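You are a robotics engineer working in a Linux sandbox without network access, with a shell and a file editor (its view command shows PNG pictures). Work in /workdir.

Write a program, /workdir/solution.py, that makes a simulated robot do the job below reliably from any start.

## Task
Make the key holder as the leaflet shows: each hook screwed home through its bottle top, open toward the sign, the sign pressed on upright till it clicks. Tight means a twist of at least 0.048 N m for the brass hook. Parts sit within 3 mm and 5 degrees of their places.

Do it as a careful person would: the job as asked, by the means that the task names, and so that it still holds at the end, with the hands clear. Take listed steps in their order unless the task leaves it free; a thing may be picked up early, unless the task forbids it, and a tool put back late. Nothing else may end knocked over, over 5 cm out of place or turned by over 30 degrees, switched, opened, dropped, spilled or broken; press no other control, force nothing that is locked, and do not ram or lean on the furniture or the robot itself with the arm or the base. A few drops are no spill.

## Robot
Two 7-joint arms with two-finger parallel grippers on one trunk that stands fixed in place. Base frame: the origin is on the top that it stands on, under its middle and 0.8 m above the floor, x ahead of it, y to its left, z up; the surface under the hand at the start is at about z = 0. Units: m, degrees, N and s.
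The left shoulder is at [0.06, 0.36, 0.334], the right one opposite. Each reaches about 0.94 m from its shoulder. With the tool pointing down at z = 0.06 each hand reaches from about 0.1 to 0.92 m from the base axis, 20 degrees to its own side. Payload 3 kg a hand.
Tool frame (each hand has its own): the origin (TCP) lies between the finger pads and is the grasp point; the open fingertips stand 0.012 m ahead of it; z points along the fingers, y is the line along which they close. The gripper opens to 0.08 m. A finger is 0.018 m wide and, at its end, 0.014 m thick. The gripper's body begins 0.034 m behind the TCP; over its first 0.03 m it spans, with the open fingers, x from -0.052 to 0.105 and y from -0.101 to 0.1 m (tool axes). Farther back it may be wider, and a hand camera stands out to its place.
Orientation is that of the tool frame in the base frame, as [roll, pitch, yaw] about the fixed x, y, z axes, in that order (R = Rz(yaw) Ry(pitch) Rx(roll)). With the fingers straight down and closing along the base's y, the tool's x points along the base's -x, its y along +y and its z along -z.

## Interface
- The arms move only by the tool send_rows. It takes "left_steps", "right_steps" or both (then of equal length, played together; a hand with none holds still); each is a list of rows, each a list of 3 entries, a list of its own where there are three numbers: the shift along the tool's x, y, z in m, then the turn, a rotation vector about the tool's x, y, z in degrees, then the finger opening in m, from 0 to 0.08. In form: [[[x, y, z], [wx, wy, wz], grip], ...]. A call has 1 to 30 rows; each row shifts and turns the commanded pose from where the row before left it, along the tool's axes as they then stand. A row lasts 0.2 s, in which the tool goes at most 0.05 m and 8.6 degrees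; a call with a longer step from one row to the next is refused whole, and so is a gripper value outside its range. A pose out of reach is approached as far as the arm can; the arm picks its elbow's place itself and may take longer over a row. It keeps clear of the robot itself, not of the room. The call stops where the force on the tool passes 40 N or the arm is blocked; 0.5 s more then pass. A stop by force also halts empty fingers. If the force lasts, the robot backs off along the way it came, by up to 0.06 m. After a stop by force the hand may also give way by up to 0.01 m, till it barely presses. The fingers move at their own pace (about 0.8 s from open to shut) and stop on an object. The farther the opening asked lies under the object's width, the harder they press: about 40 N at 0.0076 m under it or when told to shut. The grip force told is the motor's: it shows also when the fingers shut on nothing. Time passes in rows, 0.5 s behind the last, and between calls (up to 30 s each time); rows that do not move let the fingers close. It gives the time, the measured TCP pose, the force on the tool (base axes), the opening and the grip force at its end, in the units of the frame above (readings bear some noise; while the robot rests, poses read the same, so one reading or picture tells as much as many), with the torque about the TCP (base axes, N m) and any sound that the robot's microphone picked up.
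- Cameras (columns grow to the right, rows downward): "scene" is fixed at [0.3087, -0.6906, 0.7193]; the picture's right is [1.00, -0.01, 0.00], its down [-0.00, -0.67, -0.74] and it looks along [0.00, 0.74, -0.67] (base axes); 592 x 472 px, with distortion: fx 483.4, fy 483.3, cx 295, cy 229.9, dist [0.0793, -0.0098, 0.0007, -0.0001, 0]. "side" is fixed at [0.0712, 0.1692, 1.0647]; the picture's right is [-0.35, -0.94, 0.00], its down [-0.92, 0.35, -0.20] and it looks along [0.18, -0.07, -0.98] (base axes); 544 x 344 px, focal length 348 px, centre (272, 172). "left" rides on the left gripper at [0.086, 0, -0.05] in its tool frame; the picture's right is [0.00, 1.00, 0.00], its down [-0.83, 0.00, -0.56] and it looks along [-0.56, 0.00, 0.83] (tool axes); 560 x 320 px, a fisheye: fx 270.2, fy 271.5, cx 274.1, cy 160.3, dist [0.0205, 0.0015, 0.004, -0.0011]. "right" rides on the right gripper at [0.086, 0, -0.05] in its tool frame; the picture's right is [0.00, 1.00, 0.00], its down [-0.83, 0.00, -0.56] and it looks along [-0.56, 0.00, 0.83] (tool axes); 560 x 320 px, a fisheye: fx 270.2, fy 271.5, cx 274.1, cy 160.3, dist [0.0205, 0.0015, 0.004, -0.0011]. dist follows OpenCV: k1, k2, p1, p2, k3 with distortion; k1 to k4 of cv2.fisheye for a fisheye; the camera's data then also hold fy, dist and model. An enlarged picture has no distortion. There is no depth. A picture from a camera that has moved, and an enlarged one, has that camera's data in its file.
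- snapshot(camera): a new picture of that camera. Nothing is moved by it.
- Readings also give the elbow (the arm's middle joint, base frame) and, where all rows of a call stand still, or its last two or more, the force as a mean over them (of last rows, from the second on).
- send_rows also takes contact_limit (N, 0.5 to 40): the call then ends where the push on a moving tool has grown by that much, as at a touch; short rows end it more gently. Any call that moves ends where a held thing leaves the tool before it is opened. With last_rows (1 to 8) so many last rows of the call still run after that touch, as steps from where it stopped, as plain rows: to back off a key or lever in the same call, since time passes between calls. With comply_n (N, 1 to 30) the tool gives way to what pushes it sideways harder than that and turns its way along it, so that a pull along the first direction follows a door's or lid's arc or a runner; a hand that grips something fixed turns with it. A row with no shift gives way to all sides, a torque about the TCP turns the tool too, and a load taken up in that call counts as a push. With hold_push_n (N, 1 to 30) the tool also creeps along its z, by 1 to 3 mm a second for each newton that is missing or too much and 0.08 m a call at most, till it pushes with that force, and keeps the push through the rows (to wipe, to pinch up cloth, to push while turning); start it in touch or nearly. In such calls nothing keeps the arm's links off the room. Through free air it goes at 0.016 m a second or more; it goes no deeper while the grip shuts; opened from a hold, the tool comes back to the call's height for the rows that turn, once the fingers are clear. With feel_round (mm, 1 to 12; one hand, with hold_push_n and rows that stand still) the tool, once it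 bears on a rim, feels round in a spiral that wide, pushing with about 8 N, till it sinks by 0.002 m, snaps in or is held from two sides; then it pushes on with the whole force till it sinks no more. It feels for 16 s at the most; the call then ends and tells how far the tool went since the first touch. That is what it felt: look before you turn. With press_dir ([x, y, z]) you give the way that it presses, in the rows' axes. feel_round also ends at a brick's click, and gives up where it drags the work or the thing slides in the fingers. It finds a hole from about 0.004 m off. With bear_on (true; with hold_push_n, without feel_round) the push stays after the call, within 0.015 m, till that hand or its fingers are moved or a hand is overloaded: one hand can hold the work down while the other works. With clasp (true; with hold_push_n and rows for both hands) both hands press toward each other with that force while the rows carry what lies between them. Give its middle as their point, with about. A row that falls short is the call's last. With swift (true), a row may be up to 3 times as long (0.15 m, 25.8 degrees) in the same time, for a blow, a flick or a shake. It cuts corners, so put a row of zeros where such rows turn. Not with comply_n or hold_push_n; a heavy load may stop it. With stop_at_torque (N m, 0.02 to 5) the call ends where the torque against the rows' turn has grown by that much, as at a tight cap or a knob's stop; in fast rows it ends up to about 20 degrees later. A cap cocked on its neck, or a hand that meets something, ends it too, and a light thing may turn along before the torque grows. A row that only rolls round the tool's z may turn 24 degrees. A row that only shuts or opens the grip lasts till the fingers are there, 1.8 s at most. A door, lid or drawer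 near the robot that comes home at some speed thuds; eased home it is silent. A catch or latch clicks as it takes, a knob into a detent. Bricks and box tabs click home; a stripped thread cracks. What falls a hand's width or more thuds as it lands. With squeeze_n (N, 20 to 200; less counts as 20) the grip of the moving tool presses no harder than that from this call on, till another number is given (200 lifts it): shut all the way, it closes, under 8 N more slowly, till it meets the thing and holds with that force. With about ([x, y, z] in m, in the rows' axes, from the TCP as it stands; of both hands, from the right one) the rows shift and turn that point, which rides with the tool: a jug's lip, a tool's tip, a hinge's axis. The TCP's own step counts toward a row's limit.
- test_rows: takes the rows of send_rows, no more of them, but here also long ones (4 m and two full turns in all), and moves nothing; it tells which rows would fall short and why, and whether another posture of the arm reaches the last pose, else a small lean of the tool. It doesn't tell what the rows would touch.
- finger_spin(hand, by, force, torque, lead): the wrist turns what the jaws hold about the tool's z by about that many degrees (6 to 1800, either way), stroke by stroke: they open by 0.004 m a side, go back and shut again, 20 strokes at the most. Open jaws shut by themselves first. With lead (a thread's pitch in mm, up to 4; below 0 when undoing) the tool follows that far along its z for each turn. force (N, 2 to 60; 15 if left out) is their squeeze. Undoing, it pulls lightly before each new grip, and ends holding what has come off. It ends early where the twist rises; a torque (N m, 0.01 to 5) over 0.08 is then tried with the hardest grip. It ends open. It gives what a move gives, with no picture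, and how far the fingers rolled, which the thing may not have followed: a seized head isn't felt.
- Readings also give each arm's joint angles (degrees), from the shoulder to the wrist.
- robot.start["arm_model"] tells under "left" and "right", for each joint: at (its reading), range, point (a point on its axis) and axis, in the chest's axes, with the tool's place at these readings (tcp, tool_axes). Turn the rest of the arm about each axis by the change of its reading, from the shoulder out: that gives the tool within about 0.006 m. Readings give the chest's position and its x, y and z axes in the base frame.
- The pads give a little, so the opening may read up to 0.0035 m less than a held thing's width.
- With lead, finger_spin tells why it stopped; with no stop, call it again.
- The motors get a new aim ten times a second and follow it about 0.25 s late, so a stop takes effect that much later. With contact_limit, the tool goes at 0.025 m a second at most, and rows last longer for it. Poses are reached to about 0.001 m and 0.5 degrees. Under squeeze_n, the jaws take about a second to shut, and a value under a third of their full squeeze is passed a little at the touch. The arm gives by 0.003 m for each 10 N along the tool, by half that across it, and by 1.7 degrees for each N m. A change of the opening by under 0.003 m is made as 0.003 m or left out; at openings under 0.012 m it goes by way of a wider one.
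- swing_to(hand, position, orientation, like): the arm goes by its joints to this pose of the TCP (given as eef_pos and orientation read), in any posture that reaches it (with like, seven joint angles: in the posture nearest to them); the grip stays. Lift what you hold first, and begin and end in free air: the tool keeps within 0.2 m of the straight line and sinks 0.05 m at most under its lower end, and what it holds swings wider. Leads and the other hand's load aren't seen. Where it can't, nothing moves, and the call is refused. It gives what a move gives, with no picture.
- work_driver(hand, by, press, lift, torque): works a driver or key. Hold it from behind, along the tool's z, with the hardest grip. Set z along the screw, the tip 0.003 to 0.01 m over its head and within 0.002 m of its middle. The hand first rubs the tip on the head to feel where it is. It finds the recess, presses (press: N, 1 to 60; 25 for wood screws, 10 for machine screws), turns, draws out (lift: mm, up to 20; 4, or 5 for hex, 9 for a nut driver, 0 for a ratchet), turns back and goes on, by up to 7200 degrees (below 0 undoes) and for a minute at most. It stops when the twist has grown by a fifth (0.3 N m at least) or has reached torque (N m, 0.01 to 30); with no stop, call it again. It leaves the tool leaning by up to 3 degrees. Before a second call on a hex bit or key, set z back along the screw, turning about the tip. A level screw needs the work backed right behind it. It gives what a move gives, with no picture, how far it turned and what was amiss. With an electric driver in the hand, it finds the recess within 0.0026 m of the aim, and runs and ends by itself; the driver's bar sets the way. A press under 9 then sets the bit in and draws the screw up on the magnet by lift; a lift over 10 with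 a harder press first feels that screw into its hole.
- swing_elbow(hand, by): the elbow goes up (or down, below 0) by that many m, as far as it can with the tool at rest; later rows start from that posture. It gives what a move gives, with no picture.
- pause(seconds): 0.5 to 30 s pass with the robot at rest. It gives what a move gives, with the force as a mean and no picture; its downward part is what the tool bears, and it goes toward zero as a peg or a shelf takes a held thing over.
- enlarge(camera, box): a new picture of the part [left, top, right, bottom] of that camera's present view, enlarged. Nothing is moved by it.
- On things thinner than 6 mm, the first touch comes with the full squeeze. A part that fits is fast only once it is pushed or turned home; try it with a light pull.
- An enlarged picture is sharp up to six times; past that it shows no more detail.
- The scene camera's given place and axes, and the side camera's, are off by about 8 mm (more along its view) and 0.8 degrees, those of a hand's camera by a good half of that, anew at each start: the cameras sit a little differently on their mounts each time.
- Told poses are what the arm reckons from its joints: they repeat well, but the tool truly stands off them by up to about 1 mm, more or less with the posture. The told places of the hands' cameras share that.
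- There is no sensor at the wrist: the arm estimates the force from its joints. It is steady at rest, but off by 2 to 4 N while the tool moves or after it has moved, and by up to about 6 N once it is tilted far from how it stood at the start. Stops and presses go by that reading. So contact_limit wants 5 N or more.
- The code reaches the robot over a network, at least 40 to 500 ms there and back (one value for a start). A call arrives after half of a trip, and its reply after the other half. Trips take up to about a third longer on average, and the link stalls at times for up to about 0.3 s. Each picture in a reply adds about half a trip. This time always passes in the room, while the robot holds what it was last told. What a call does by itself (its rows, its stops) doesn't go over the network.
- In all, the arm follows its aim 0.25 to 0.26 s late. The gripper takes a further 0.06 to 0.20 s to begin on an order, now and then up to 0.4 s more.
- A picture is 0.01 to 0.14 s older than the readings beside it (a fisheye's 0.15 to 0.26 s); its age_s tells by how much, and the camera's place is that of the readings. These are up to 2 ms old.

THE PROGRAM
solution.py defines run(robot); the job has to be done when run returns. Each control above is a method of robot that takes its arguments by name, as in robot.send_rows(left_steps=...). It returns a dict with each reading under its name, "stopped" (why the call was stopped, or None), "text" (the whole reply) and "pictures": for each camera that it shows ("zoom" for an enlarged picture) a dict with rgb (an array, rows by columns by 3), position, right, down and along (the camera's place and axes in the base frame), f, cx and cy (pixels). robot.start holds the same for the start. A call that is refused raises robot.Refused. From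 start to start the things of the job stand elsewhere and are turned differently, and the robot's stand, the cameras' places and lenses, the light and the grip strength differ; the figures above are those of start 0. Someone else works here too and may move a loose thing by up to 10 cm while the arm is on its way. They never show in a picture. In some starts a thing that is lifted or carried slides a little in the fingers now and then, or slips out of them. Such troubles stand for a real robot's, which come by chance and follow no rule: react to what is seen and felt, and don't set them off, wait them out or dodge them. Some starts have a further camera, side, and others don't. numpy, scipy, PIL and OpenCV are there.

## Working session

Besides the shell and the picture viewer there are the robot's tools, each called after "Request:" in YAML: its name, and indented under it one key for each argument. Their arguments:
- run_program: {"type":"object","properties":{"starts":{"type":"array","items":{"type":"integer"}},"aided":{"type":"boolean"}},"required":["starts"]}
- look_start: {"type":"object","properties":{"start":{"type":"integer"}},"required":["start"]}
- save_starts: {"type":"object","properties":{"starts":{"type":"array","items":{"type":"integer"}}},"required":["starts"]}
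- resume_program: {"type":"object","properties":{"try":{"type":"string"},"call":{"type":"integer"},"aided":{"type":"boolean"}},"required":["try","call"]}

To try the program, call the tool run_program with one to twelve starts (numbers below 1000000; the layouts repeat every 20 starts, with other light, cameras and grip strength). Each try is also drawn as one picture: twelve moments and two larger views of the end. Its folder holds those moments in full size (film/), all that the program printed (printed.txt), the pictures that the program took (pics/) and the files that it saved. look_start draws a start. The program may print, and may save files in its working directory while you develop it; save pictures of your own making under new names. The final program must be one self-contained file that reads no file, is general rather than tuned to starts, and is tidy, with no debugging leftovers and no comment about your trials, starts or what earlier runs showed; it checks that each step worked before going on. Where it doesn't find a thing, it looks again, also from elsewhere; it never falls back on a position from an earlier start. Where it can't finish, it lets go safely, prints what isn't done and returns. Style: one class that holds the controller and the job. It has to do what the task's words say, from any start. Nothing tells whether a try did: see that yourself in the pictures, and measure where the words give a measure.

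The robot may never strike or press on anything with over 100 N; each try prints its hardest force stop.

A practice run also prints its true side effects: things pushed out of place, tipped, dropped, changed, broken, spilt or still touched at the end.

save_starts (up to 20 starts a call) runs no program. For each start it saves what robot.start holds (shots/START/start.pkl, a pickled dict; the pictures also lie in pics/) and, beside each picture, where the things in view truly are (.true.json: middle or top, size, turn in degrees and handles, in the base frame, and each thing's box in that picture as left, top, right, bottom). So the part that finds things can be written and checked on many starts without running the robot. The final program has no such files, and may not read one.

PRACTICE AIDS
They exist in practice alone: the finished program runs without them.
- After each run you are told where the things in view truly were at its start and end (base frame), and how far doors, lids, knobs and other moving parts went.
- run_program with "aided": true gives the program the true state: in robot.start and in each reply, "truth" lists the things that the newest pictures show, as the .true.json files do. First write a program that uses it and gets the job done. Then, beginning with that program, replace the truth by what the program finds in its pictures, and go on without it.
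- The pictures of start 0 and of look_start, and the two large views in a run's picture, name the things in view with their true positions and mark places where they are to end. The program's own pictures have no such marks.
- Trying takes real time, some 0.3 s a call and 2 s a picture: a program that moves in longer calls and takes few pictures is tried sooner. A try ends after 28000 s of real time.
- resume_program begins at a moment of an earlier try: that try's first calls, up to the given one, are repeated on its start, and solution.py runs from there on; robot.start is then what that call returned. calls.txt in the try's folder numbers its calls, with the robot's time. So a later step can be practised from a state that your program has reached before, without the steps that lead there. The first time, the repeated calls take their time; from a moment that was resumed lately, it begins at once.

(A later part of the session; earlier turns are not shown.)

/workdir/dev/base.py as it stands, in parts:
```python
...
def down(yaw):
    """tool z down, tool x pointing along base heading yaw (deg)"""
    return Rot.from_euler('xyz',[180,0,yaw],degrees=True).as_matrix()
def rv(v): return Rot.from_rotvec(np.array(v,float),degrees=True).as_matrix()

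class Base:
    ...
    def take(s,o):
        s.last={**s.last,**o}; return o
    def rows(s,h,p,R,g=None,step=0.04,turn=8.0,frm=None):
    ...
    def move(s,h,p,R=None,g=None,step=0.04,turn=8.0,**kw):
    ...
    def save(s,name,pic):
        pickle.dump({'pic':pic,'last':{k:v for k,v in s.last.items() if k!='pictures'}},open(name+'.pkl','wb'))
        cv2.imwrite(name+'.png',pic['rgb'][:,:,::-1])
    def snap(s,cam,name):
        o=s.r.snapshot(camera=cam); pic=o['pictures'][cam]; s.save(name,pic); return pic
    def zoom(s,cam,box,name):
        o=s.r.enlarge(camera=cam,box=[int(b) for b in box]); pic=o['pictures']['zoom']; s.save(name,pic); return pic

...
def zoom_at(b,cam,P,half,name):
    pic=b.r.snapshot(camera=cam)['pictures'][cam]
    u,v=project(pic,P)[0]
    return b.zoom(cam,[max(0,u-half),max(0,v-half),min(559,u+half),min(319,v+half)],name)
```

View /workdir/tmp/a.png

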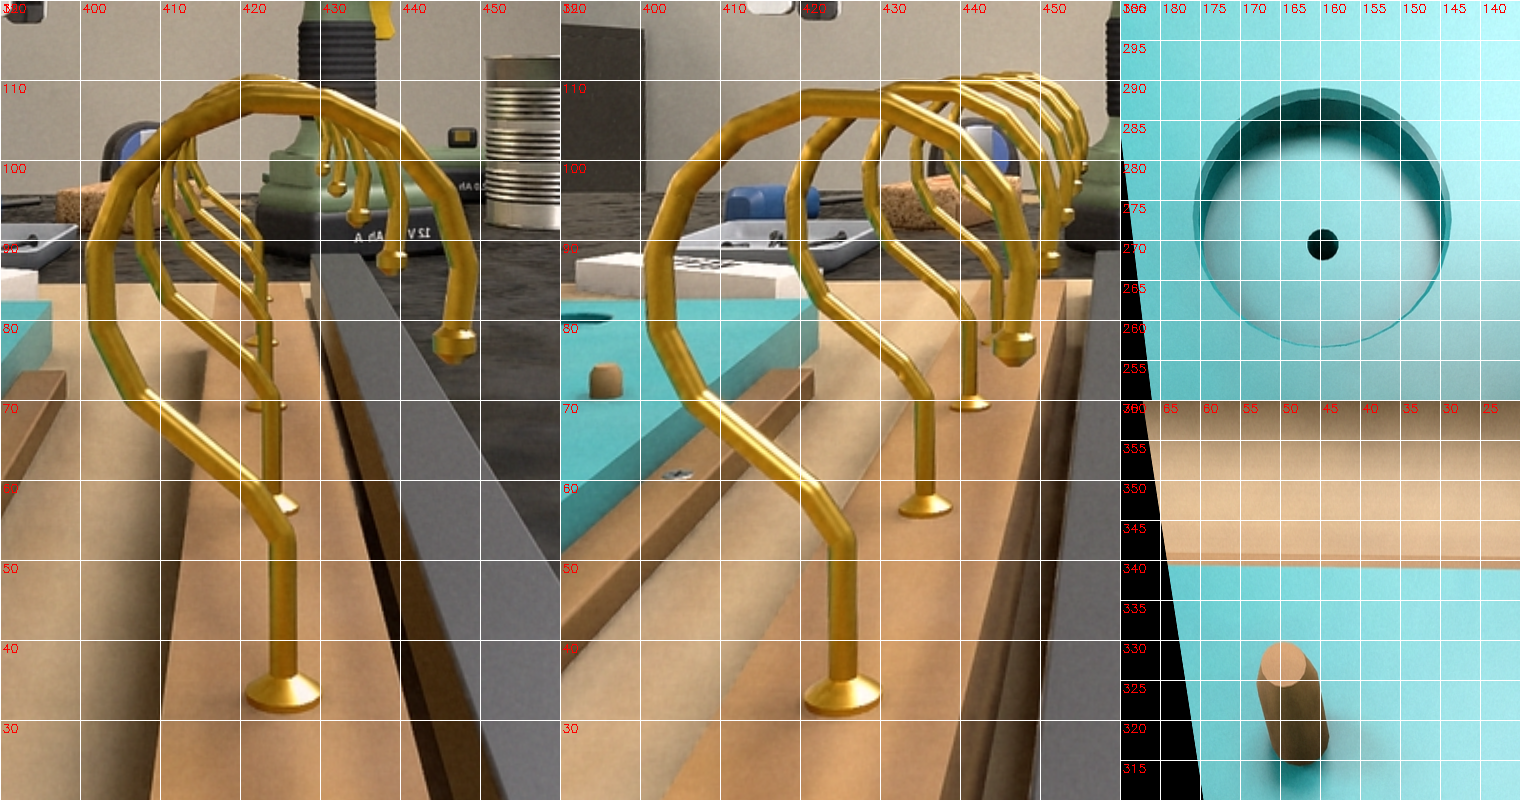

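View /workdir/tmp/b.png

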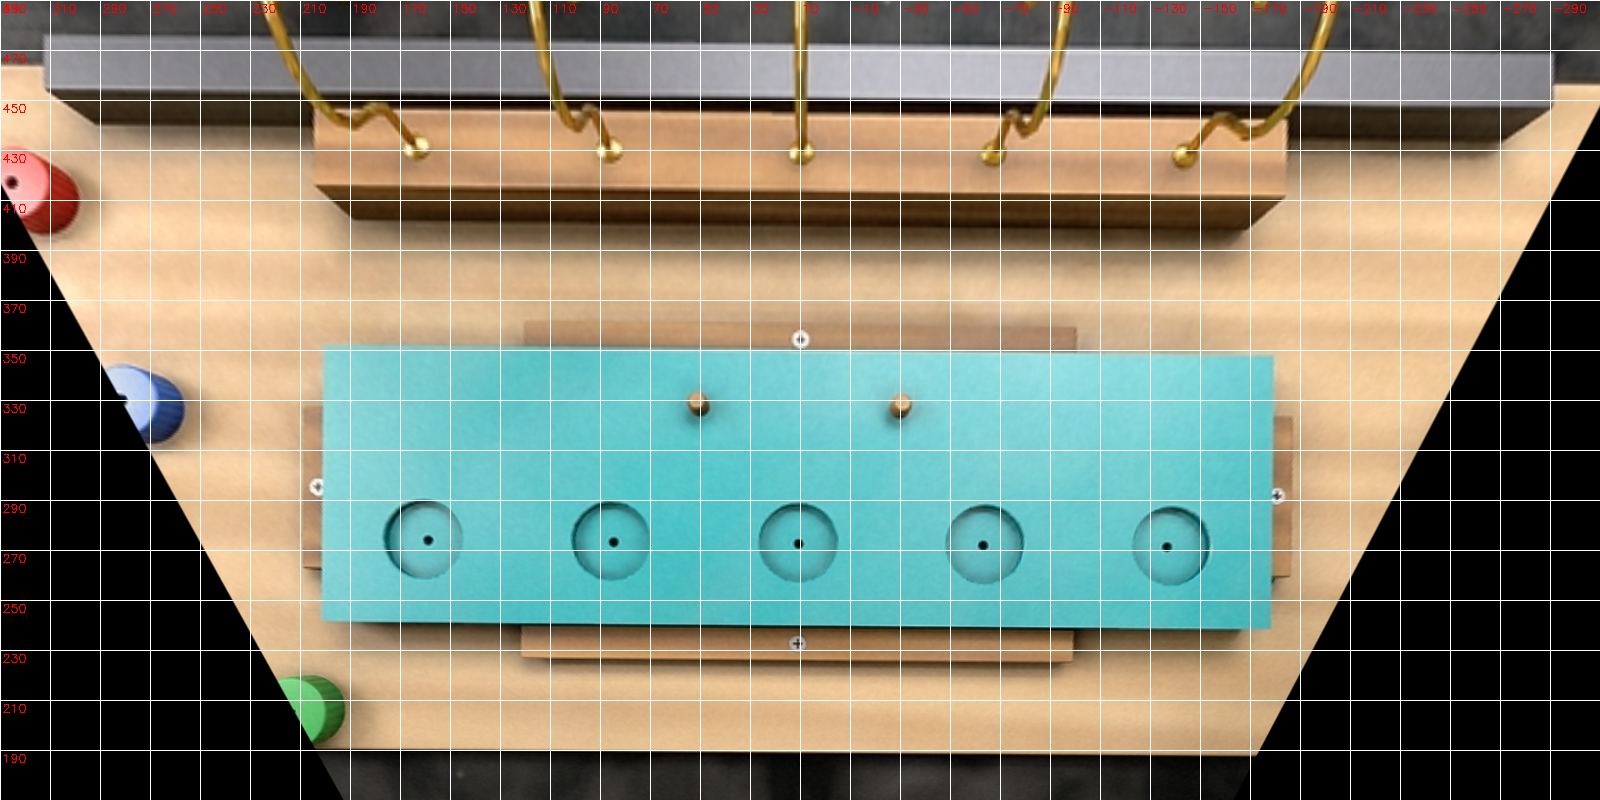

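```bash
cd /workdir; cat >> dev/base.py <<'E'
def brief(o,h):
    skip=('left_','right_','chest','clock','left joints','right joints')
    ex=[l for l in o['text'].split('\n') if not l.startswith(skip)]
    return f"t{o['clock']} p{o[h+'_eef_pos']} o{o[h+'_orientation']} F{o[h+'_wrist_force']} T{o[h+'_torque']} w{o[h+'_width']} g{o[h+'_grip_force']} {ex or ''}"
def send(b,h,rows,tag='',**kw):
    o=b.take(b.r.send_rows(**{h+'_steps':rows},**kw)); b.grip[h]=rows[-1][2]; print(tag,brief(o,h)); return o
def still(g,n=1): return [[[0,0,0],[0,0,0],g] for _ in range(n)]
def dz(d,g,n=1): return [[[0,0,d/n],[0,0,0],g] for _ in range(n)]
E
cat > dev/ex5.py <<'E'
def run(robot):
    b=Base(robot); h='left'
    b.move('right',[0.40,-0.45,0.35],down(180))
    b.move(h,[0.42,0.3,0.25],down(180))
    b.move(h,[0.32,0.12,0.06],down(180),g=0.0)
    send(b,h,still(0,4),'shut')
    send(b,h,dz(0.03,0,15),'touch',contact_limit=6)
    send(b,h,still(0,3),'rest')
    b.move(h,[0.32,0.12,0.1],down(180),g=0.05)
    b.move(h,[0.329,0.286,0.08],down(180))
    b.move(h,[0.329,0.286,0.026],down(180))
    send(b,h,still(0,1),'grip',squeeze_n=20)
    send(b,h,still(0,3),'grip')
    b.move(h,[0.329,0.286,0.09],down(180))
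    b.snap(h,'held')
    b.zoom(h,[220,200,340,319],'heldz')
    b.move(h,[0.273,-0.14,0.09],down(180))
    b.move(h,[0.273,-0.14,0.05],down(180))
    send(b,h,still(0,3),'above')
    b.zoom(h,[200,170,350,319],'above')
    send(b,h,dz(0.014,0,14),'down',contact_limit=6)
    send(b,h,still(0,3),'rest')
    b.zoom(h,[200,170,350,319],'in')
    send(b,h,still(0.045,1),'open')
    b.move(h,[0.273,-0.14,0.10],down(180))
    b.zoom(h,[220,110,330,220],'seated')
    b.move(h,[0.273,-0.14,0.16],down(180),g=0.03)
    b.move(h,[0.425,-0.14,0.16],down(180))
    b.move(h,[0.425,-0.14,0.108],down(180))
    send(b,h,still(0,3),'at hook')
    b.zoom(h,[180,120,380,319],'athook')
    send(b,h,still(0,1),'grip',squeeze_n=40)
    send(b,h,still(0,3),'grip')
    send(b,h,dz(-0.04,0,10),'lift',contact_limit=15)
    b.zoom(h,[180,120,380,319],'lifted')
    b.move(h,[0.273,-0.14,0.145],down(180))
    send(b,h,still(0,3),'over')
    b.zoom(h,[240,110,320,190],'over')
    b.move('right',[0.273,-0.30,0.12],down(-90)@rv([0,-35,0]))
    zoom_at(b,'right',[0.273,-0.14,0.05],40,'side')
E
cat dev/base.py dev/ex5.py > solution.py
```

```text
(no output)
```

Request:
run_program:
  starts: [0]
  aided: true

```text
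start 0: the program ran to its end; ended at 53 s after 39 calls; force stops 0; side effects: keys hook4 is still touched; picture: runs/006_start0/film.png
truly, at the start (base frame, m): drilled red top middle [0.417, 0.331, 0.015], turned 70.0 degrees; drilled orange top middle [0.335, 0.367, 0.012], turned -54.0 degrees; drilled yellow top middle [0.199, 0.3, 0.015], turned -75.0 degrees; drilled green top middle [0.202, 0.217, 0.015], turned 52.0 degrees; drilled blue top middle [0.329, 0.286, 0.015], turned 120.0 degrees; brass hook middle [0.425, 0.16, 0.061], turned -90.0 degrees; brass hook middle [0.425, 0.085, 0.061], turned -90.0 degrees; brass hook middle [0.425, 0.01, 0.061], turned -90.0 degrees; brass hook middle [0.425, -0.065, 0.061], turned -90.0 degrees; brass hook middle [0.425, -0.14, 0.061], turned -90.0 degrees; white sign middle [0.27, -0.3, 0.016], turned -152.0 degrees; key holder leaflet middle [0.661, 0.158, 0.133], turned -78.0 degrees; wooden hanger middle [0.668, 0.649, 0.006], turned -88.0 degrees; silver top board middle [0.36, 0.645, 0.024], turned -89.0 degrees; key holder board middle [0.33, 0.01, 0.017], turned -90.0 degrees; teal plaque middle [0.295, 0.01, 0.022], turned -90.0 degrees
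truly, at the end (base frame, m): drilled red top middle [0.417, 0.331, 0.015], turned 70.0 degrees; drilled orange top middle [0.335, 0.367, 0.012], turned -54.0 degrees; drilled yellow top middle [0.199, 0.3, 0.015], turned -75.0 degrees; drilled green top middle [0.202, 0.217, 0.015], turned 52.0 degrees; drilled blue top middle [0.273, -0.14, 0.029], turned 124.0 degrees; brass hook middle [0.425, 0.16, 0.061], turned -90.0 degrees; brass hook middle [0.425, 0.085, 0.061], turned -90.0 degrees; brass hook middle [0.425, 0.01, 0.061], turned -90.0 degrees; brass hook middle [0.425, -0.065, 0.061], turned -90.0 degrees; brass hook middle [0.273, -0.14, 0.097], turned -90.0 degrees; white sign middle [0.27, -0.3, 0.016], turned -152.0 degrees; teal plaque middle [0.295, 0.01, 0.022], turned -90.0 degrees; cordless screwdriver middle [0.488, -0.507, 0.13], turned -28.0 degrees; direction switch middle [0.483, -0.509, 0.16], slid to 0.0 (shut 0.0, open 0.008); key holder board middle [0.33, 0.01, 0.017], turned -90.0 degrees; black screw middle [0.285, -0.455, 0.007], turned -24.0 degrees
truly, parts that move: direction switch slides from 0 (shut) to 8 (open) mm: 0 at the start, 0 to 0 on the way, 0 at the end
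 deg [ 0.  -0.1  0.3] F [-0.5, 1.3, 2.3] w 0.0499
grip t20.2 p[0.3289, 0.2857, 0.0261] o[180.0, 0.1, 179.7] F[-0.6, 1.2, 3.7] T[-0.03, -0.13, 0.14] w0.0288 g19.2 
grip t21.4 p[0.329, 0.2857, 0.0261] o[180.0, 0.1, 179.7] F[-0.5, 1.1, 3.7] T[-0.03, -0.1, 0.13] w0.0288 g19.3 
left t 22.5 at [0.3296 0.2855 0.0899] err mm [ 0.6 -0.5 -0.1] deg [-0.3  0.1 -0.4] F [-0.6, 1.7, 1.4] w 0.0288
left t 25.8 at [ 0.2708 -0.1403  0.0906] err mm [-2.2 -0.3  0.6] deg [-0.2  0.  -0. ] F [0.3, 1.3, 2.2] w 0.0288
left t 26.8 at [ 0.2738 -0.1401  0.0502] err mm [ 0.8 -0.1  0.2] deg [ 0.2 -0.  -0. ] F [-0.8, 1.5, 1.4] w 0.0288
above t28.0 p[0.2736, -0.1401, 0.0505] o[-179.8, 0.0, -180.0] F[-0.9, 1.4, 1.3] T[-0.04, -0.06, 0.21] w0.0288 g18.7 
down t30.9 p[0.2735, -0.1405, 0.0431] o[-179.8, 0.0, -180.0] F[-2.2, 2.4, 2.0] T[-0.22, -0.24, 0.27] w0.0288 g19.2 ["stopped in row 10 (left hand): the force on the tool changed by as much as was asked; the commanded pose now lies on the row's line, as far along as the tool got"]
rest t32.2 p[0.2735, -0.1406, 0.0431] o[-179.8, 0.0, -180.0] F[-1.8, 2.2, 1.5] T[-0.19, -0.23, 0.25] w0.0288 g19.3 
open t33.6 p[0.2734, -0.1395, 0.0428] o[-179.8, 0.0, -180.0] F[-1.5, 1.4, 1.1] T[-0.17, -0.2, 0.24] w0.0448 g0.0 
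left t 34.6 at [ 0.2732 -0.1402  0.1006] err mm [ 0.2 -0.2  0.6] deg [ 0.2 -0.1  0.1] F [0.3, 0.8, 1.3] w 0.0448
left t 35.9 at [ 0.2731 -0.1397  0.16  ] err mm [0.1 0.3 0. ] deg [-0.1 -0.1 -0.1] F [0.5, 1.0, 1.2] w 0.0298
left t 37.3 at [ 0.4253 -0.1413  0.1596] err mm [ 0.3 -1.3 -0.4] deg [-0.1  0.3  0.1] F [-2.0, 1.7, 1.2] w 0.0298
left t 38.3 at [ 0.4259 -0.1394  0.1076] err mm [ 0.9  0.6 -0.4] deg [-0.   0.1  0.1] F [-0.4, 2.3, 2.9] w 0.0298
at hook t40.8 p[0.4251, -0.1397, 0.1079] o[-180.0, -0.1, 179.9] F[-1.2, 1.6, 1.6] T[-0.08, -0.09, 0.24] w0.0035 g20.8 
grip t42.3 p[0.4252, -0.1397, 0.1079] o[-180.0, -0.1, 179.9] F[-1.2, 1.7, 1.5] T[-0.1, -0.1, 0.24] w0.0032 g40.4 
grip t43.6 p[0.4252, -0.1397, 0.1079] o[-180.0, -0.1, 179.9] F[-1.2, 1.7, 1.7] T[-0.08, -0.1, 0.24] w0.0032 g39.3 
lift t46.2 p[0.4247, -0.1395, 0.1483] o[-180.0, -0.1, 179.9] F[-0.3, 1.4, 0.7] T[-0.1, -0.26, 0.21] w0.0032 g40.4 
left t 47.8 at [ 0.2734 -0.1395  0.1439] err mm [ 0.4  0.5 -1.1] deg [ 0.3 -0.2 -0.1] F [-0.6, 0.3, 1.6] w 0.0032
over t49.0 p[0.2738, -0.1399, 0.1439] o[-179.7, 0.1, -180.0] F[-2.0, -0.1, 1.8] T[0.11, -0.38, 0.09] w0.0032 g40.1 
right t 52.3 at [ 0.3313 -0.3696  0.2264] err mm [ 58.3 -69.6 106.4] deg [13.  12.8 40.3] F [0.6, 0.5, -0.9] w 0.08
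```

```bash
cd /workdir; D=runs/006_start0; head -12 $D/printed.txt | cut -c1-330; cat > tmp/m.sh <<'E'
#!/bin/bash
# usage: m.sh dir cols width names...
D=$1; C=$2; W=$3; shift 3
python3 - "$D" "$C" "$W" "$@" <<'P'
import sys,cv2,numpy as np,glob
D,C,W=sys.argv[1],int(sys.argv[2]),int(sys.argv[3]); ims=[]
for n in sys.argv[4:]:
  for f in sorted(glob.glob(f'{D}/{n}.png')):
    i=cv2.imread(f)
    if 'scene' not in f and 'film' not in f and '_side' not in f and 'dbg' not in f: i=i[::-1,::-1].copy()
    if W: i=cv2.resize(i,(W,int(i.shape[0]*W/i.shape[1])),interpolation=cv2.INTER_AREA)
    cv2.putText(i,f.split('/')[-1][:-4] if '*' not in D else f.split('/')[1][4:],(4,16),0,0.55,(255,0,255),2); ims.append(i)
H=max(i.shape[0] for i in ims); Wd=max(i.shape[1] for i in ims); R=(len(ims)+C-1)//C
M=np.zeros((R*H,C*Wd,3),np.uint8)
for k,i in enumerate(ims): M[k//C*H:k//C*H+i.shape[0],k%C*Wd:k%C*Wd+i.shape[1]]=i
cv2.imwrite('/workdir/tmp/a.png',M)
P
E
chmod +x tmp/m.sh; tmp/m.sh $D 4 440 heldz above in seated athook lifted over held; tail -12 $D/calls.txt
```

```text
right t 3.8 at [ 0.4004 -0.4494  0.3502] err mm [0.4 0.6 0.2] deg [ 0.  0. -0.] F [-0.6, -2.0, 0.1] w 0.08
left t 5.4 at [0.4195 0.2999 0.2501] err mm [-0.5 -0.1  0.1] deg [-0.2 -0.2 -0. ] F [-0.1, 0.8, 1.2] w 0.08
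left t 7.8 at [0.3188 0.1192 0.0604] err mm [-1.2 -0.8  0.4] deg [-0.1  0.  -0.1] F [-0.8, 1.0, 1.7] w 0.0
shut t9.2 p[0.3192, 0.1197, 0.0605] o[179.9, 0.0, -179.9] F[-0.8, 1.0, 1.6] T[0.04, -0.17, 0.21] w0.0 g31.2 
touch t12.3 p[0.3187, 0.1193, 0.0394] o[179.9, 0.0, -179.9] F[-2.5, 1.2, 3.1] T[-0.01, -0.26, 0.23] w0.0 g30.8 ["stopped in row 12 (left hand): the force on the tool changed by as much as was asked; the commanded pose now lies on the row's line, as far along as the tool got"]
rest t13.6 p[0.3188, 0.1193, 0.0394] o[179.9, 0.0, -179.9] F[-2.0, 1.4, 2.4] T[-0.01, -0.22, 0.21] w0.0 g30.6 
left t 14.6 at [0.3204 0.1207 0.0998] err mm [ 0.4  0.7 -0.2] deg [ 0.2  0.3 -0.1] F [-0.2, 0.9, 2.0] w 0.0499
left t 16.7 at [0.33   0.2866 0.0802] err mm [1.  0.6 0.2] deg [ 0.2 -0.1  0.2] F [-2.2, 0.5, 1.2] w 0.0499
left t 18.4 at [0.3289 0.2856 0.0258] err mm [-0.1 -0.4 -0.2] deg [ 0.  -0.1  0.3] F [-0.5, 1.3, 2.3] w 0.0499
grip t20.2 p[0.3289, 0.2857, 0.0261] o[180.0, 0.1, 179.7] F[-0.6, 1.2, 3.7] T[-0.03, -0.13, 0.14] w0.0288 g19.2 
grip t21.4 p[0.329, 0.2857, 0.0261] o[180.0, 0.1, 179.7] F[-0.5, 1.1, 3.7] T[-0.03, -0.1, 0.13] w0.0288 g19.3 
left t 22.5 at [0.3296 0.2855 0.0899] err mm [ 0.6 -0.5 -0.1] deg [-0.3  0.1 -0.4] F [-0.6, 1.7, 1.4] w 0.0288
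28 40.8 s send_rows
29 40.9 s enlarge
30 42.3 s send_rows
31 43.6 s send_rows
32 46.2 s send_rows
33 46.3 s enlarge
34 47.8 s send_rows
35 49.0 s send_rows
36 49.2 s enlarge
37 52.3 s send_rows
38 52.5 s snapshot
39 52.7 s enlarge
```

View /workdir/tmp/a.png

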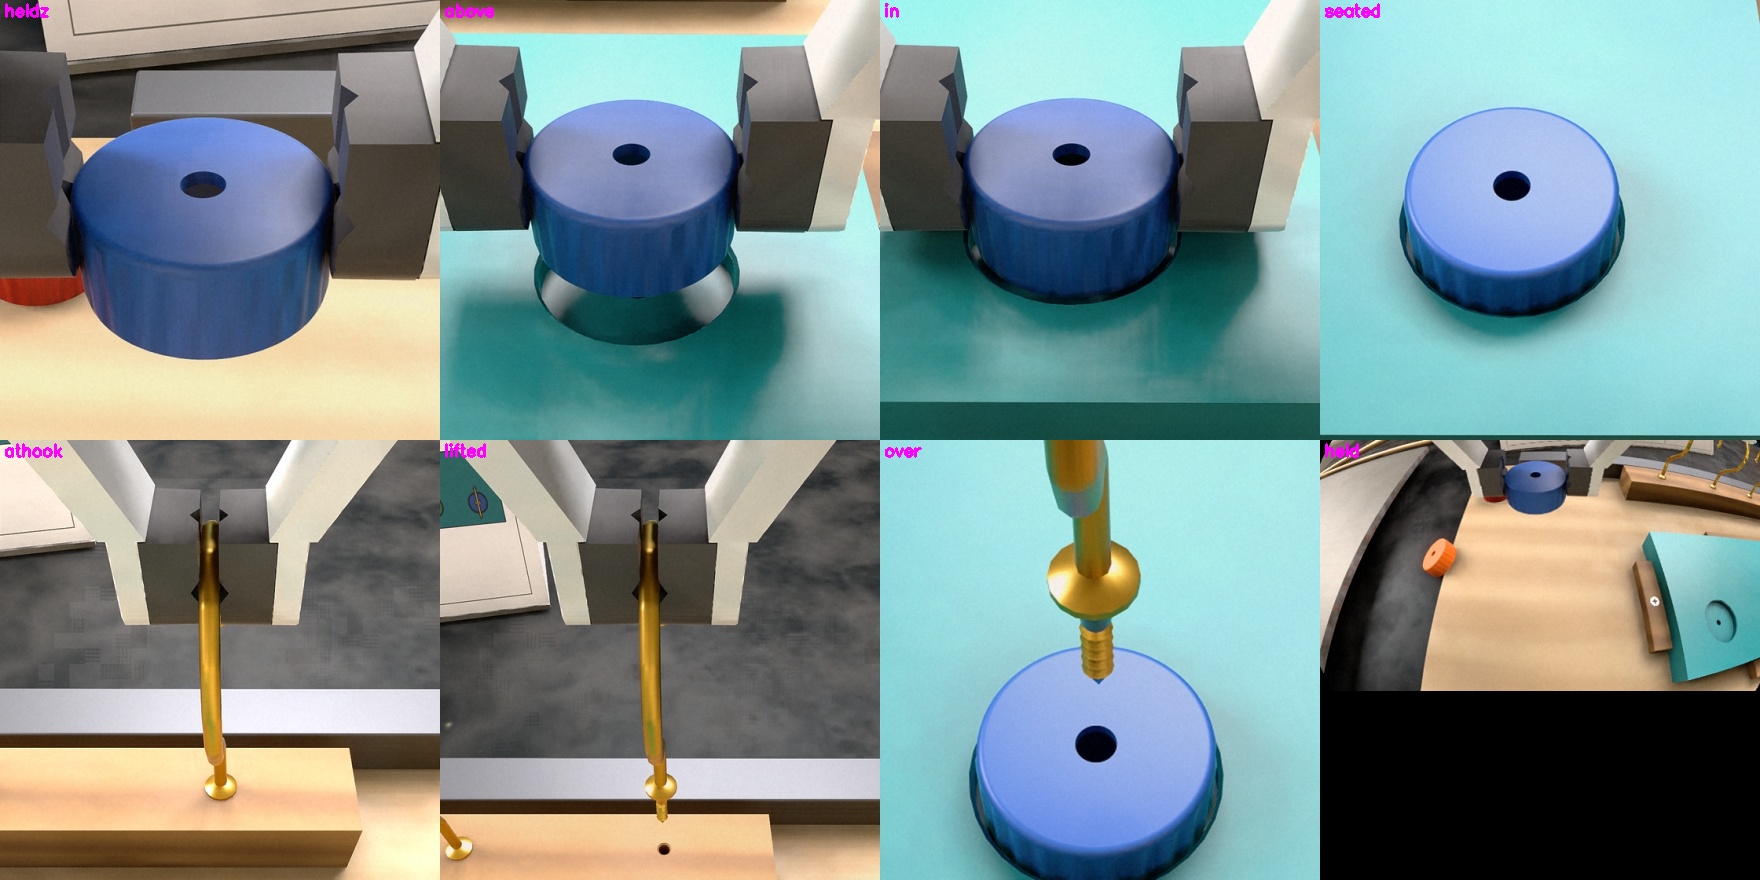

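```bash
cd /workdir; cat > dev/ex6.py <<'E'
def turn(deg,g,n,lead=0.0): return [[[0,0,lead*deg/360/n],[0,0,deg/n],g] for _ in range(n)]
def run(robot):
    b=Base(robot); h='left'; b.grip[h]=0.0
    b.move(h,[0.2731,-0.14,0.136],down(180))
    send(b,h,still(0,3),'over')
    b.zoom(h,[245,120,315,190],'z0')
    send(b,h,dz(0.026,0,26),'down',contact_limit=6)
    send(b,h,still(0,3),'rest')
    b.zoom(h,[245,120,315,190],'z1')
    send(b,h,still(0,5),'push',hold_push_n=6)
    for k in range(4):
        send(b,h,turn(45,0,4),'turn',hold_push_n=6)
    b.zoom(h,[245,120,315,190],'z2')
    send(b,h,still(0.06,1),'open')
    b.zoom(h,[200,100,360,319],'z3')
    send(b,h,turn(-180,0.06,8),'back')
    b.zoom(h,[200,100,360,319],'z4')
E
cat dev/base.py dev/ex6.py > solution.py
```

```text
(no output)
```

Request:
resume_program:
  try: "runs/006_start0"
  call: 35

```text
start 0: the program ran to its end; ended at 71 s after 16 calls; force stops 0; side effects: none; picture: runs/007_start0/film.png
truly, at the start (base frame, m): drilled red top middle [0.417, 0.331, 0.015], turned 70.0 degrees; drilled orange top middle [0.335, 0.367, 0.012], turned -54.0 degrees; drilled yellow top middle [0.199, 0.3, 0.015], turned -75.0 degrees; drilled green top middle [0.202, 0.217, 0.015], turned 52.0 degrees; drilled blue top middle [0.329, 0.286, 0.015], turned 120.0 degrees; brass hook middle [0.425, 0.16, 0.061], turned -90.0 degrees; brass hook middle [0.425, 0.085, 0.061], turned -90.0 degrees; brass hook middle [0.425, 0.01, 0.061], turned -90.0 degrees; brass hook middle [0.425, -0.065, 0.061], turned -90.0 degrees; brass hook middle [0.425, -0.14, 0.061], turned -90.0 degrees; white sign middle [0.27, -0.3, 0.016], turned -152.0 degrees; key holder leaflet middle [0.661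, 0.158, 0.133], turned -78.0 degrees; wooden hanger middle [0.668, 0.649, 0.006], turned -88.0 degrees; silver top board middle [0.36, 0.645, 0.024], turned -89.0 degrees; key holder board middle [0.33, 0.01, 0.017], turned -90.0 degrees; teal plaque middle [0.295, 0.01, 0.022], turned -90.0 degrees
truly, at the end (base frame, m): drilled red top middle [0.417, 0.331, 0.015], turned 70.0 degrees; drilled orange top middle [0.335, 0.367, 0.012], turned -53.0 degrees; drilled yellow top middle [0.199, 0.3, 0.015], turned -75.0 degrees; drilled green top middle [0.202, 0.217, 0.015], turned 52.0 degrees; drilled blue top middle [0.273, -0.14, 0.029], turned 124.0 degrees; brass hook middle [0.425, 0.16, 0.061], turned -90.0 degrees; brass hook middle [0.425, 0.085, 0.061], turned -90.0 degrees; brass hook middle [0.425, 0.01, 0.061], turned -90.0 degrees; brass hook middle [0.425, -0.065, 0.061], turned -90.0 degrees; brass hook middle [0.273, -0.14, 0.066], turned 89.0 degrees; white sign middle [0.27, -0.3, 0.016], turned -152.0 degrees; teal plaque middle [0.295, 0.01, 0.022], turned -90.0 degrees; key holder board middle [0.33, 0.01, 0.017], turned -90.0 degrees; cordless screwdriver middle [0.488, -0.507, 0.13], turned -28.0 degrees; bit holder middle [0.57, -0.551, 0.189], turned to 0.0 degrees (shut 0.0, open 360.0); black screw middle [0.252, -0.447, 0.007], turned 26.0 degrees
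truly, parts that move: bit holder turns from 0 (shut) to 360 (open) degrees: 0 at the start, 0 to 0 on the way, 0 at the end
left t 49.9 at [ 0.2723 -0.14    0.1359] err mm [-0.8  0.  -0.1] deg [-0.2 -0.1 -0. ] F [-1.1, 1.6, 1.9] w 0.0032
over t51.2 p[0.2722, -0.14, 0.1361] o[179.8, 0.1, -180.0] F[-1.0, 1.5, 1.9] T[-0.1, -0.34, 0.25] w0.0032 g39.7 
down t57.3 p[0.2726, -0.1406, 0.1131] o[179.8, 0.1, -180.0] F[-0.1, 2.0, 2.1] T[-0.11, -0.13, 0.3] w0.0032 g39.7 ["stopped in row 26 (left hand): the force on the tool changed by as much as was asked; the commanded pose now lies on the row's line, as far along as the tool got"]
rest t58.5 p[0.2726, -0.1406, 0.1131] o[179.8, 0.1, -180.0] F[-0.3, 2.2, 1.6] T[-0.14, -0.15, 0.31] w0.0032 g40.0 
push t60.4 p[0.2727, -0.1407, 0.1131] o[179.8, 0.1, -180.0] F[-0.6, 2.8, 4.7] T[-0.15, -0.13, 0.29] w0.0032 g39.9 
turn t61.8 p[0.2726, -0.1406, 0.113] o[179.6, 0.2, 134.9] F[0.6, -1.2, 5.4] T[-0.02, 0.04, 0.15] w0.0032 g40.0 
turn t63.3 p[0.2722, -0.1406, 0.113] o[179.9, 0.0, 89.8] F[-0.8, -1.2, 5.5] T[-0.02, -0.11, 0.19] w0.0032 g40.3 
turn t64.8 p[0.2722, -0.1406, 0.1129] o[180.0, -0.4, 44.8] F[-1.5, 3.3, 7.9] T[-0.16, -0.02, 0.09] w0.0032 g40.4 
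turn t66.2 p[0.2722, -0.1401, 0.1128] o[180.0, -0.2, -0.5] F[-1.9, 1.3, 6.3] T[0.09, 0.05, 0.1] w0.0032 g39.6 
open t68.0 p[0.272, -0.1398, 0.1128] o[180.0, -0.2, -0.6] F[0.4, 0.9, 2.6] T[0.13, -0.02, 0.13] w0.0602 g0.1 
back t70.5 p[0.2731, -0.1401, 0.1119] o[179.9, 0.3, -179.7] F[-0.5, 1.8, 1.0] T[-0.16, -0.21, 0.08] w0.0602 g0.1
```

```bash
cd /workdir; tmp/m.sh runs/007_start0 5 380 'z?'; cat runs/007_start0/calls.txt | tail -18 | tr '\n' ';'
```

```text
34 47.8 s send_rows;35 49.0 s send_rows;36 49.9 s send_rows;37 51.2 s send_rows;38 51.3 s enlarge;39 57.3 s send_rows;40 58.5 s send_rows;41 58.6 s enlarge;42 60.4 s send_rows;43 61.8 s send_rows;44 63.3 s send_rows;45 64.8 s send_rows;46 66.2 s send_rows;47 66.3 s enlarge;48 68.0 s send_rows;49 68.2 s enlarge;50 70.5 s send_rows;51 70.6 s enlarge;
```

View /workdir/tmp/a.png

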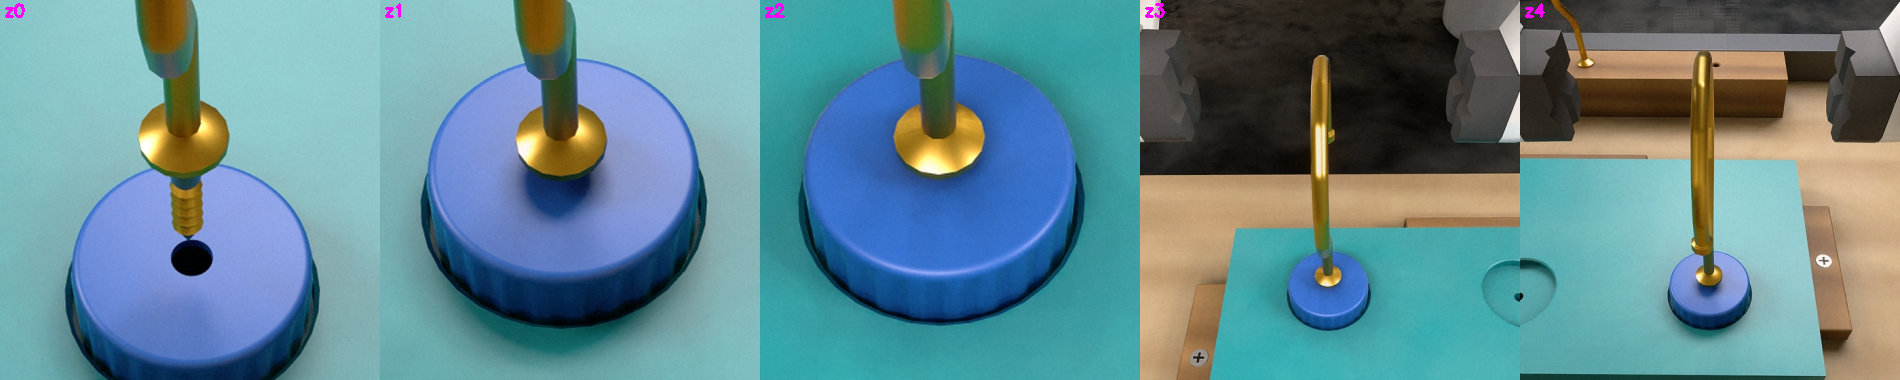

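```bash
cd /workdir; cat >> dev/base.py <<'E'
def turn(deg,g,n,lead=0.0): return [[[0,0,lead*deg/360/n],[0,0,deg/n],g] for _ in range(n)]
def hk(o,x=0.273):
    return [(t['centre'],t['yaw'],t['tilt'],t['foot_top_z']) for t in o.get('truth',[]) if 'hook' in t['name'] and abs(t['centre'][0]-x)<0.05]
E
cat > dev/ex7.py <<'E'
def run(robot):
    b=Base(robot); h='left'; b.grip[h]=0.06
    for s in range(6):
        b.move(h,[0.2728,-0.14,0.112],down(180))
        send(b,h,still(0,1),'grip',squeeze_n=40)
        send(b,h,still(0,4),'push',hold_push_n=6)
        done=False
        for k in range(3):
            o=send(b,h,turn(60,0,10),'turn',hold_push_n=6,stop_at_torque=0.04)
            if o['stopped']: done=True; break
        o=robot.enlarge(camera=h,box=[245,120,315,190]); b.save(f'z{s}',o['pictures']['zoom']); print(hk(o))
        if done: break
        b.take(robot.send_rows(left_steps=still(0.06,1))); b.grip[h]=0.06
        b.take(robot.send_rows(left_steps=turn(-180,0.06,8)))
E
cat dev/base.py dev/ex7.py > solution.py
```

```text
(no output)
```

Request:
resume_program:
  try: "runs/007_start0"
  call: 50
  aided: true

```text
start 0: the program ran to its end; ended at 76 s after 5 calls; force stops 0; side effects: keys hook4 is still touched; picture: runs/008_start0/film.png
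truly, at the start (base frame, m): drilled red top middle [0.417, 0.331, 0.015], turned 70.0 degrees; drilled orange top middle [0.335, 0.367, 0.012], turned -54.0 degrees; drilled yellow top middle [0.199, 0.3, 0.015], turned -75.0 degrees; drilled green top middle [0.202, 0.217, 0.015], turned 52.0 degrees; drilled blue top middle [0.329, 0.286, 0.015], turned 120.0 degrees; brass hook middle [0.425, 0.16, 0.061], turned -90.0 degrees; brass hook middle [0.425, 0.085, 0.061], turned -90.0 degrees; brass hook middle [0.425, 0.01, 0.061], turned -90.0 degrees; brass hook middle [0.425, -0.065, 0.061], turned -90.0 degrees; brass hook middle [0.425, -0.14, 0.061], turned -90.0 degrees; white sign middle [0.27, -0.3, 0.016], turned -152.0 degrees; key holder leaflet middle [0.661, 0.158, 0.133], turned -78.0 degrees; wooden hanger middle [0.668, 0.649, 0.006], turned -88.0 degrees; silver top board middle [0.36, 0.645, 0.024], turned -89.0 degrees; key holder board middle [0.33, 0.01, 0.017], turned -90.0 degrees; teal plaque middle [0.295, 0.01, 0.022], turned -90.0 degrees
truly, at the end (base frame, m): drilled red top middle [0.417, 0.331, 0.015], turned 70.0 degrees; drilled orange top middle [0.335, 0.367, 0.012], turned -53.0 degrees; drilled yellow top middle [0.199, 0.3, 0.015], turned -75.0 degrees; drilled green top middle [0.202, 0.217, 0.015], turned 52.0 degrees; drilled blue top middle [0.273, -0.14, 0.029], turned 124.0 degrees; brass hook middle [0.425, 0.16, 0.061], turned -90.0 degrees; brass hook middle [0.425, 0.085, 0.061], turned -90.0 degrees; brass hook middle [0.425, 0.01, 0.061], turned -90.0 degrees; brass hook middle [0.425, -0.065, 0.061], turned -90.0 degrees; brass hook middle [0.273, -0.14, 0.066], turned 88.0 degrees; white sign middle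 [0.27, -0.3, 0.016], turned -152.0 degrees; teal plaque middle [0.295, 0.01, 0.022], turned -90.0 degrees; key holder board middle [0.33, 0.01, 0.017], turned -90.0 degrees; cordless screwdriver middle [0.488, -0.507, 0.13], turned -28.0 degrees; bit holder middle [0.57, -0.551, 0.189], turned to 0.0 degrees (shut 0.0, open 360.0); black screw middle [0.252, -0.447, 0.007], turned 26.0 degrees
truly, parts that move: bit holder turns from 0 (shut) to 360 (open) degrees: 0 at the start, 0 to 0 on the way, 0 at the end
left t 71.3 at [ 0.272  -0.1401  0.1117] err mm [-0.8 -0.1 -0.3] deg [-0.1  0.2  0.1] F [-1.4, 2.7, 2.1] w 0.0602
grip t72.9 p[0.272, -0.1401, 0.1116] o[179.9, -0.2, 179.9] F[-1.1, 3.4, 1.8] T[-0.22, -0.37, 0.07] w0.0032 g40.6 
push t74.4 p[0.272, -0.1402, 0.1116] o[-180.0, -0.2, 179.9] F[-1.7, 4.2, 4.7] T[-0.25, -0.35, 0.06] w0.0032 g40.0 
turn t75.3 p[0.272, -0.1401, 0.1116] o[-180.0, -0.2, 177.7] F[-0.9, 1.3, 0.6] T[-0.02, -0.32, 0.12] w0.0032 g39.9 ['stopped in row 2 (left hand): the torque grew by the amount asked; the commanded pose is now the measured one']
[([0.273, -0.14, 0.066], 88.0, 0, [0.017, 0.115])]
```

```bash
cd /workdir; cat > dev/ex8.py <<'E'
def run(robot):
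    b=Base(robot); h='left'; b.grip[h]=0.06
    def tq(rows,**kw):
        o=b.take(robot.send_rows(left_steps=rows,**kw)); b.grip[h]=rows[-1][2]
        ex=[l for l in o['text'].split('\n') if not l.startswith(('left_','right_','chest','clock','left joints'))]
        return f"{o['left_orientation'][2]:.0f}:{o['left_torque'][2]:.2f}"+(f"/z{o['left_eef_pos'][2]*1e3:.1f}/F{o['left_wrist_force'][2]:.0f}" if rows[-1][2]==0 else '')+(str(ex) if ex else '')
    b.move(h,[0.2728,-0.14,0.112],down(180))
    print('free cw',[tq(turn(15,0.06,2)) for k in range(12)])
    print('free ccw',[tq(turn(-15,0.06,2)) for k in range(12)])
    for s in range(5):
        b.move(h,[0.2728,-0.14,0.111],down(180))
        b.take(robot.send_rows(left_steps=still(0,1),squeeze_n=40))
        print(tq(still(0,4),hold_push_n=6))
        print('stroke',s,[tq(turn(15,0,2),hold_push_n=6) for k in range(12)])
        o=robot.enlarge(camera=h,box=[245,120,315,190]); b.save(f'z{s}',o['pictures']['zoom']); print(hk(o))
        b.take(robot.send_rows(left_steps=still(0.06,1))); b.grip[h]=0.06
        b.take(robot.send_rows(left_steps=turn(-180,0.06,8)))
E
cat dev/base.py dev/ex8.py > solution.py
```

```text
(no output)
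```

Request:
resume_program:
  try: "runs/007_start0"
  call: 50
  aided: true

```text
start 0: the program ran to its end; ended at 198 s after 115 calls; force stops 0; side effects: none; picture: runs/009_start0/film.png
truly, at the start (base frame, m): drilled red top middle [0.417, 0.331, 0.015], turned 70.0 degrees; drilled orange top middle [0.335, 0.367, 0.012], turned -54.0 degrees; drilled yellow top middle [0.199, 0.3, 0.015], turned -75.0 degrees; drilled green top middle [0.202, 0.217, 0.015], turned 52.0 degrees; drilled blue top middle [0.329, 0.286, 0.015], turned 120.0 degrees; brass hook middle [0.425, 0.16, 0.061], turned -90.0 degrees; brass hook middle [0.425, 0.085, 0.061], turned -90.0 degrees; brass hook middle [0.425, 0.01, 0.061], turned -90.0 degrees; brass hook middle [0.425, -0.065, 0.061], turned -90.0 degrees; brass hook middle [0.425, -0.14, 0.061], turned -90.0 degrees; white sign middle [0.27, -0.3, 0.016], turned -152.0 degrees; key holder leaflet middle [0.661, 0.158, 0.133], turned -78.0 degrees; wooden hanger middle [0.668, 0.649, 0.006], turned -88.0 degrees; silver top board middle [0.36, 0.645, 0.024], turned -89.0 degrees; key holder board middle [0.33, 0.01, 0.017], turned -90.0 degrees; teal plaque middle [0.295, 0.01, 0.022], turned -90.0 degrees
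truly, at the end (base frame, m): drilled red top middle [0.417, 0.331, 0.015], turned 70.0 degrees; drilled orange top middle [0.335, 0.367, 0.012], turned -53.0 degrees; drilled yellow top middle [0.199, 0.3, 0.015], turned -75.0 degrees; drilled green top middle [0.202, 0.217, 0.015], turned 52.0 degrees; drilled blue top middle [0.274, -0.14, 0.029], turned 124.0 degrees; brass hook middle [0.425, 0.16, 0.061], turned -90.0 degrees; brass hook middle [0.425, 0.085, 0.061], turned -90.0 degrees; brass hook middle [0.425, 0.01, 0.061], turned -90.0 degrees; brass hook middle [0.425, -0.065, 0.061], turned -90.0 degrees; brass hook middle [0.274, -0.139, 0.065], turned -90.0 degrees; white sign middle [0.27, -0.3, 0.016], turned -152.0 degrees; teal plaque middle [0.296, 0.011, 0.022], turned -90.0 degrees; key holder board middle [0.33, 0.01, 0.017], turned -90.0 degrees; cordless screwdriver middle [0.488, -0.507, 0.13], turned -28.0 degrees; bit holder middle [0.57, -0.551, 0.189], turned to 0.0 degrees (shut 0.0, open 360.0); black screw middle [0.252, -0.447, 0.007], turned 26.0 degrees
truly, parts that move: bit holder turns from 0 (shut) to 360 (open) degrees: 0 at the start, 0 to 0 on the way, 0 at the end
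', '105:0.05', '89:-0.04', '74:0.13', '60:0.21', '45:0.20', '30:0.11', '14:0.12', '-0:0.12']
free ccw ['15:0.16', '30:0.10', '45:0.07', '60:0.08', '75:0.11', '90:0.15', '105:0.20', '120:0.09', '135:0.15', '150:0.16', '165:-0.01', '180:0.08']
left t 96.9 at [ 0.2738 -0.1397  0.1116] err mm [1.  0.3 0.6] deg [-0.4  0.2 -0.2] F [-0.8, 0.6, 2.2] w 0.0602
-180:0.09/z111.7/F5
stroke 0 ['165:0.00/z111.3/F7', '150:0.07/z111.2/F7', '135:0.17/z111.2/F7', '120:0.17/z111.1/F6', '105:0.09/z111.2/F8', '90:0.08/z111.1/F7', '74:0.04/z111.1/F8', '60:0.21/z111.1/F6', '45:0.13/z111.0/F8', '30:0.04/z111.0/F7', '15:0.04/z111.0/F8', '-0:0.17/z111.0/F8']
[([0.274, -0.14, 0.066], -90.0, 0, [0.017, 0.115])]
left t 117.5 at [ 0.2724 -0.1404  0.1105] err mm [-0.4 -0.4 -0.5] deg [0.2 0.  0.5] F [-1.6, -0.3, 1.1] w 0.0602
180:0.05/z110.3/F5
stroke 1 ['165:0.07/z110.5/F4', '150:0.15/z110.5/F4', '134:0.13/z110.4/F6', '120:0.16/z110.5/F8', '104:0.13/z110.5/F10', '90:0.17/z110.4/F3', '75:0.04/z110.4/F6', '60:0.12/z110.4/F9', '44:0.03/z110.3/F4', '30:0.02/z110.2/F7', '14:0.20/z110.2/F7', '-0:0.29/z110.1/F5']
[([0.272, -0.141, 0.066], 90.0, 0, [0.017, 0.115])]
left t 137.9 at [ 0.2734 -0.1398  0.111 ] err mm [0.6 0.2 0. ] deg [-0.4  0.4  0.4] F [-0.4, 1.8, 1.1] w 0.0598
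180:0.14/z110.9/F6
stroke 2 ['164:0.12/z110.9/F5', '149:0.07/z110.9/F6', '134:0.17/z110.9/F4', '119:0.00/z110.8/F3', '104:-0.02/z110.6/F7', '89:0.10/z110.6/F7', '74:0.22/z110.5/F6', '59:0.21/z110.5/F7', '44:0.26/z110.4/F6', '29:0.17/z110.4/F4', '15:0.11/z110.3/F4', '-1:0.11/z110.5/F5']
[([0.274, -0.139, 0.065], -91.0, 0, [0.016, 0.115])]
left t 158.3 at [ 0.2725 -0.1396  0.1113] err mm [-0.3  0.4  0.3] deg [-0.1  0.2  0.1] F [-0.7, -0.3, 1.5] w 0.0602
180:0.15/z111.0/F5
stroke 3 ['165:0.12/z111.0/F3', '150:0.16/z111.0/F8', '135:0.16/z110.8/F8', '120:0.05/z110.7/F7', '105:0.11/z110.7/F9', '90:0.22/z110.6/F6', '74:0.18/z110.6/F6', '59:0.15/z110.6/F6', '45:0.26/z110.5/F8', '30:0.19/z110.6/F8', '15:0.17/z110.5/F4', '-0:0.12/z110.5/F4']
[([0.272, -0.14, 0.065], 90.0, 0, [0.016, 0.114])]
left t 178.2 at [ 0.2738 -0.1397  0.1112] err mm [1.  0.3 0.2] deg [-0.4 -0.   0.2] F [0.7, -0.2, 1.7] w 0.0598
179:0.28/z111.1/F7
stroke 4 ['164:0.18/z111.1/F4', '150:0.10/z111.2/F4', '135:0.21/z111.2/F7', '119:0.17/z111.0/F7', '104:0.13/z110.9/F6', '90:0.21/z111.0/F5', '74:0.18/z110.9/F5', '60:0.23/z110.9/F5', '44:0.15/z110.8/F5', '29:0.10/z110.8/F7', '14:0.16/z110.7/F8', '-0:0.25/z110.7/F5']
[([0.274, -0.139, 0.065], -90.0, 0, [0.016, 0.114])]
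```

```bash
cd /workdir; tmp/m.sh runs/009_start0 5 380 'z?'; tail -3 runs/009_start0/calls.txt; cat > dev/ex9.py <<'E'
def run(robot):
    b=Base(robot); h='left'; b.grip[h]=0.06
    b.move(h,[0.2732,-0.14,0.110],down(180))
    send(b,h,still(0,1),'grip',squeeze_n=40)
    for k,by in enumerate([60,120,180,360]):
        o=b.take(robot.finger_spin(hand=h,by=by,force=30,torque=0.06,lead=0.7)); print(brief(o,h))
        o=robot.enlarge(camera=h,box=[190,120,370,319]); b.save(f'z{k}',o['pictures']['zoom']); print(hk(o))
E
cat dev/base.py dev/ex9.py > solution.py
```

```text
163 193.7 s enlarge
164 195.6 s send_rows
165 197.8 s send_rows
```

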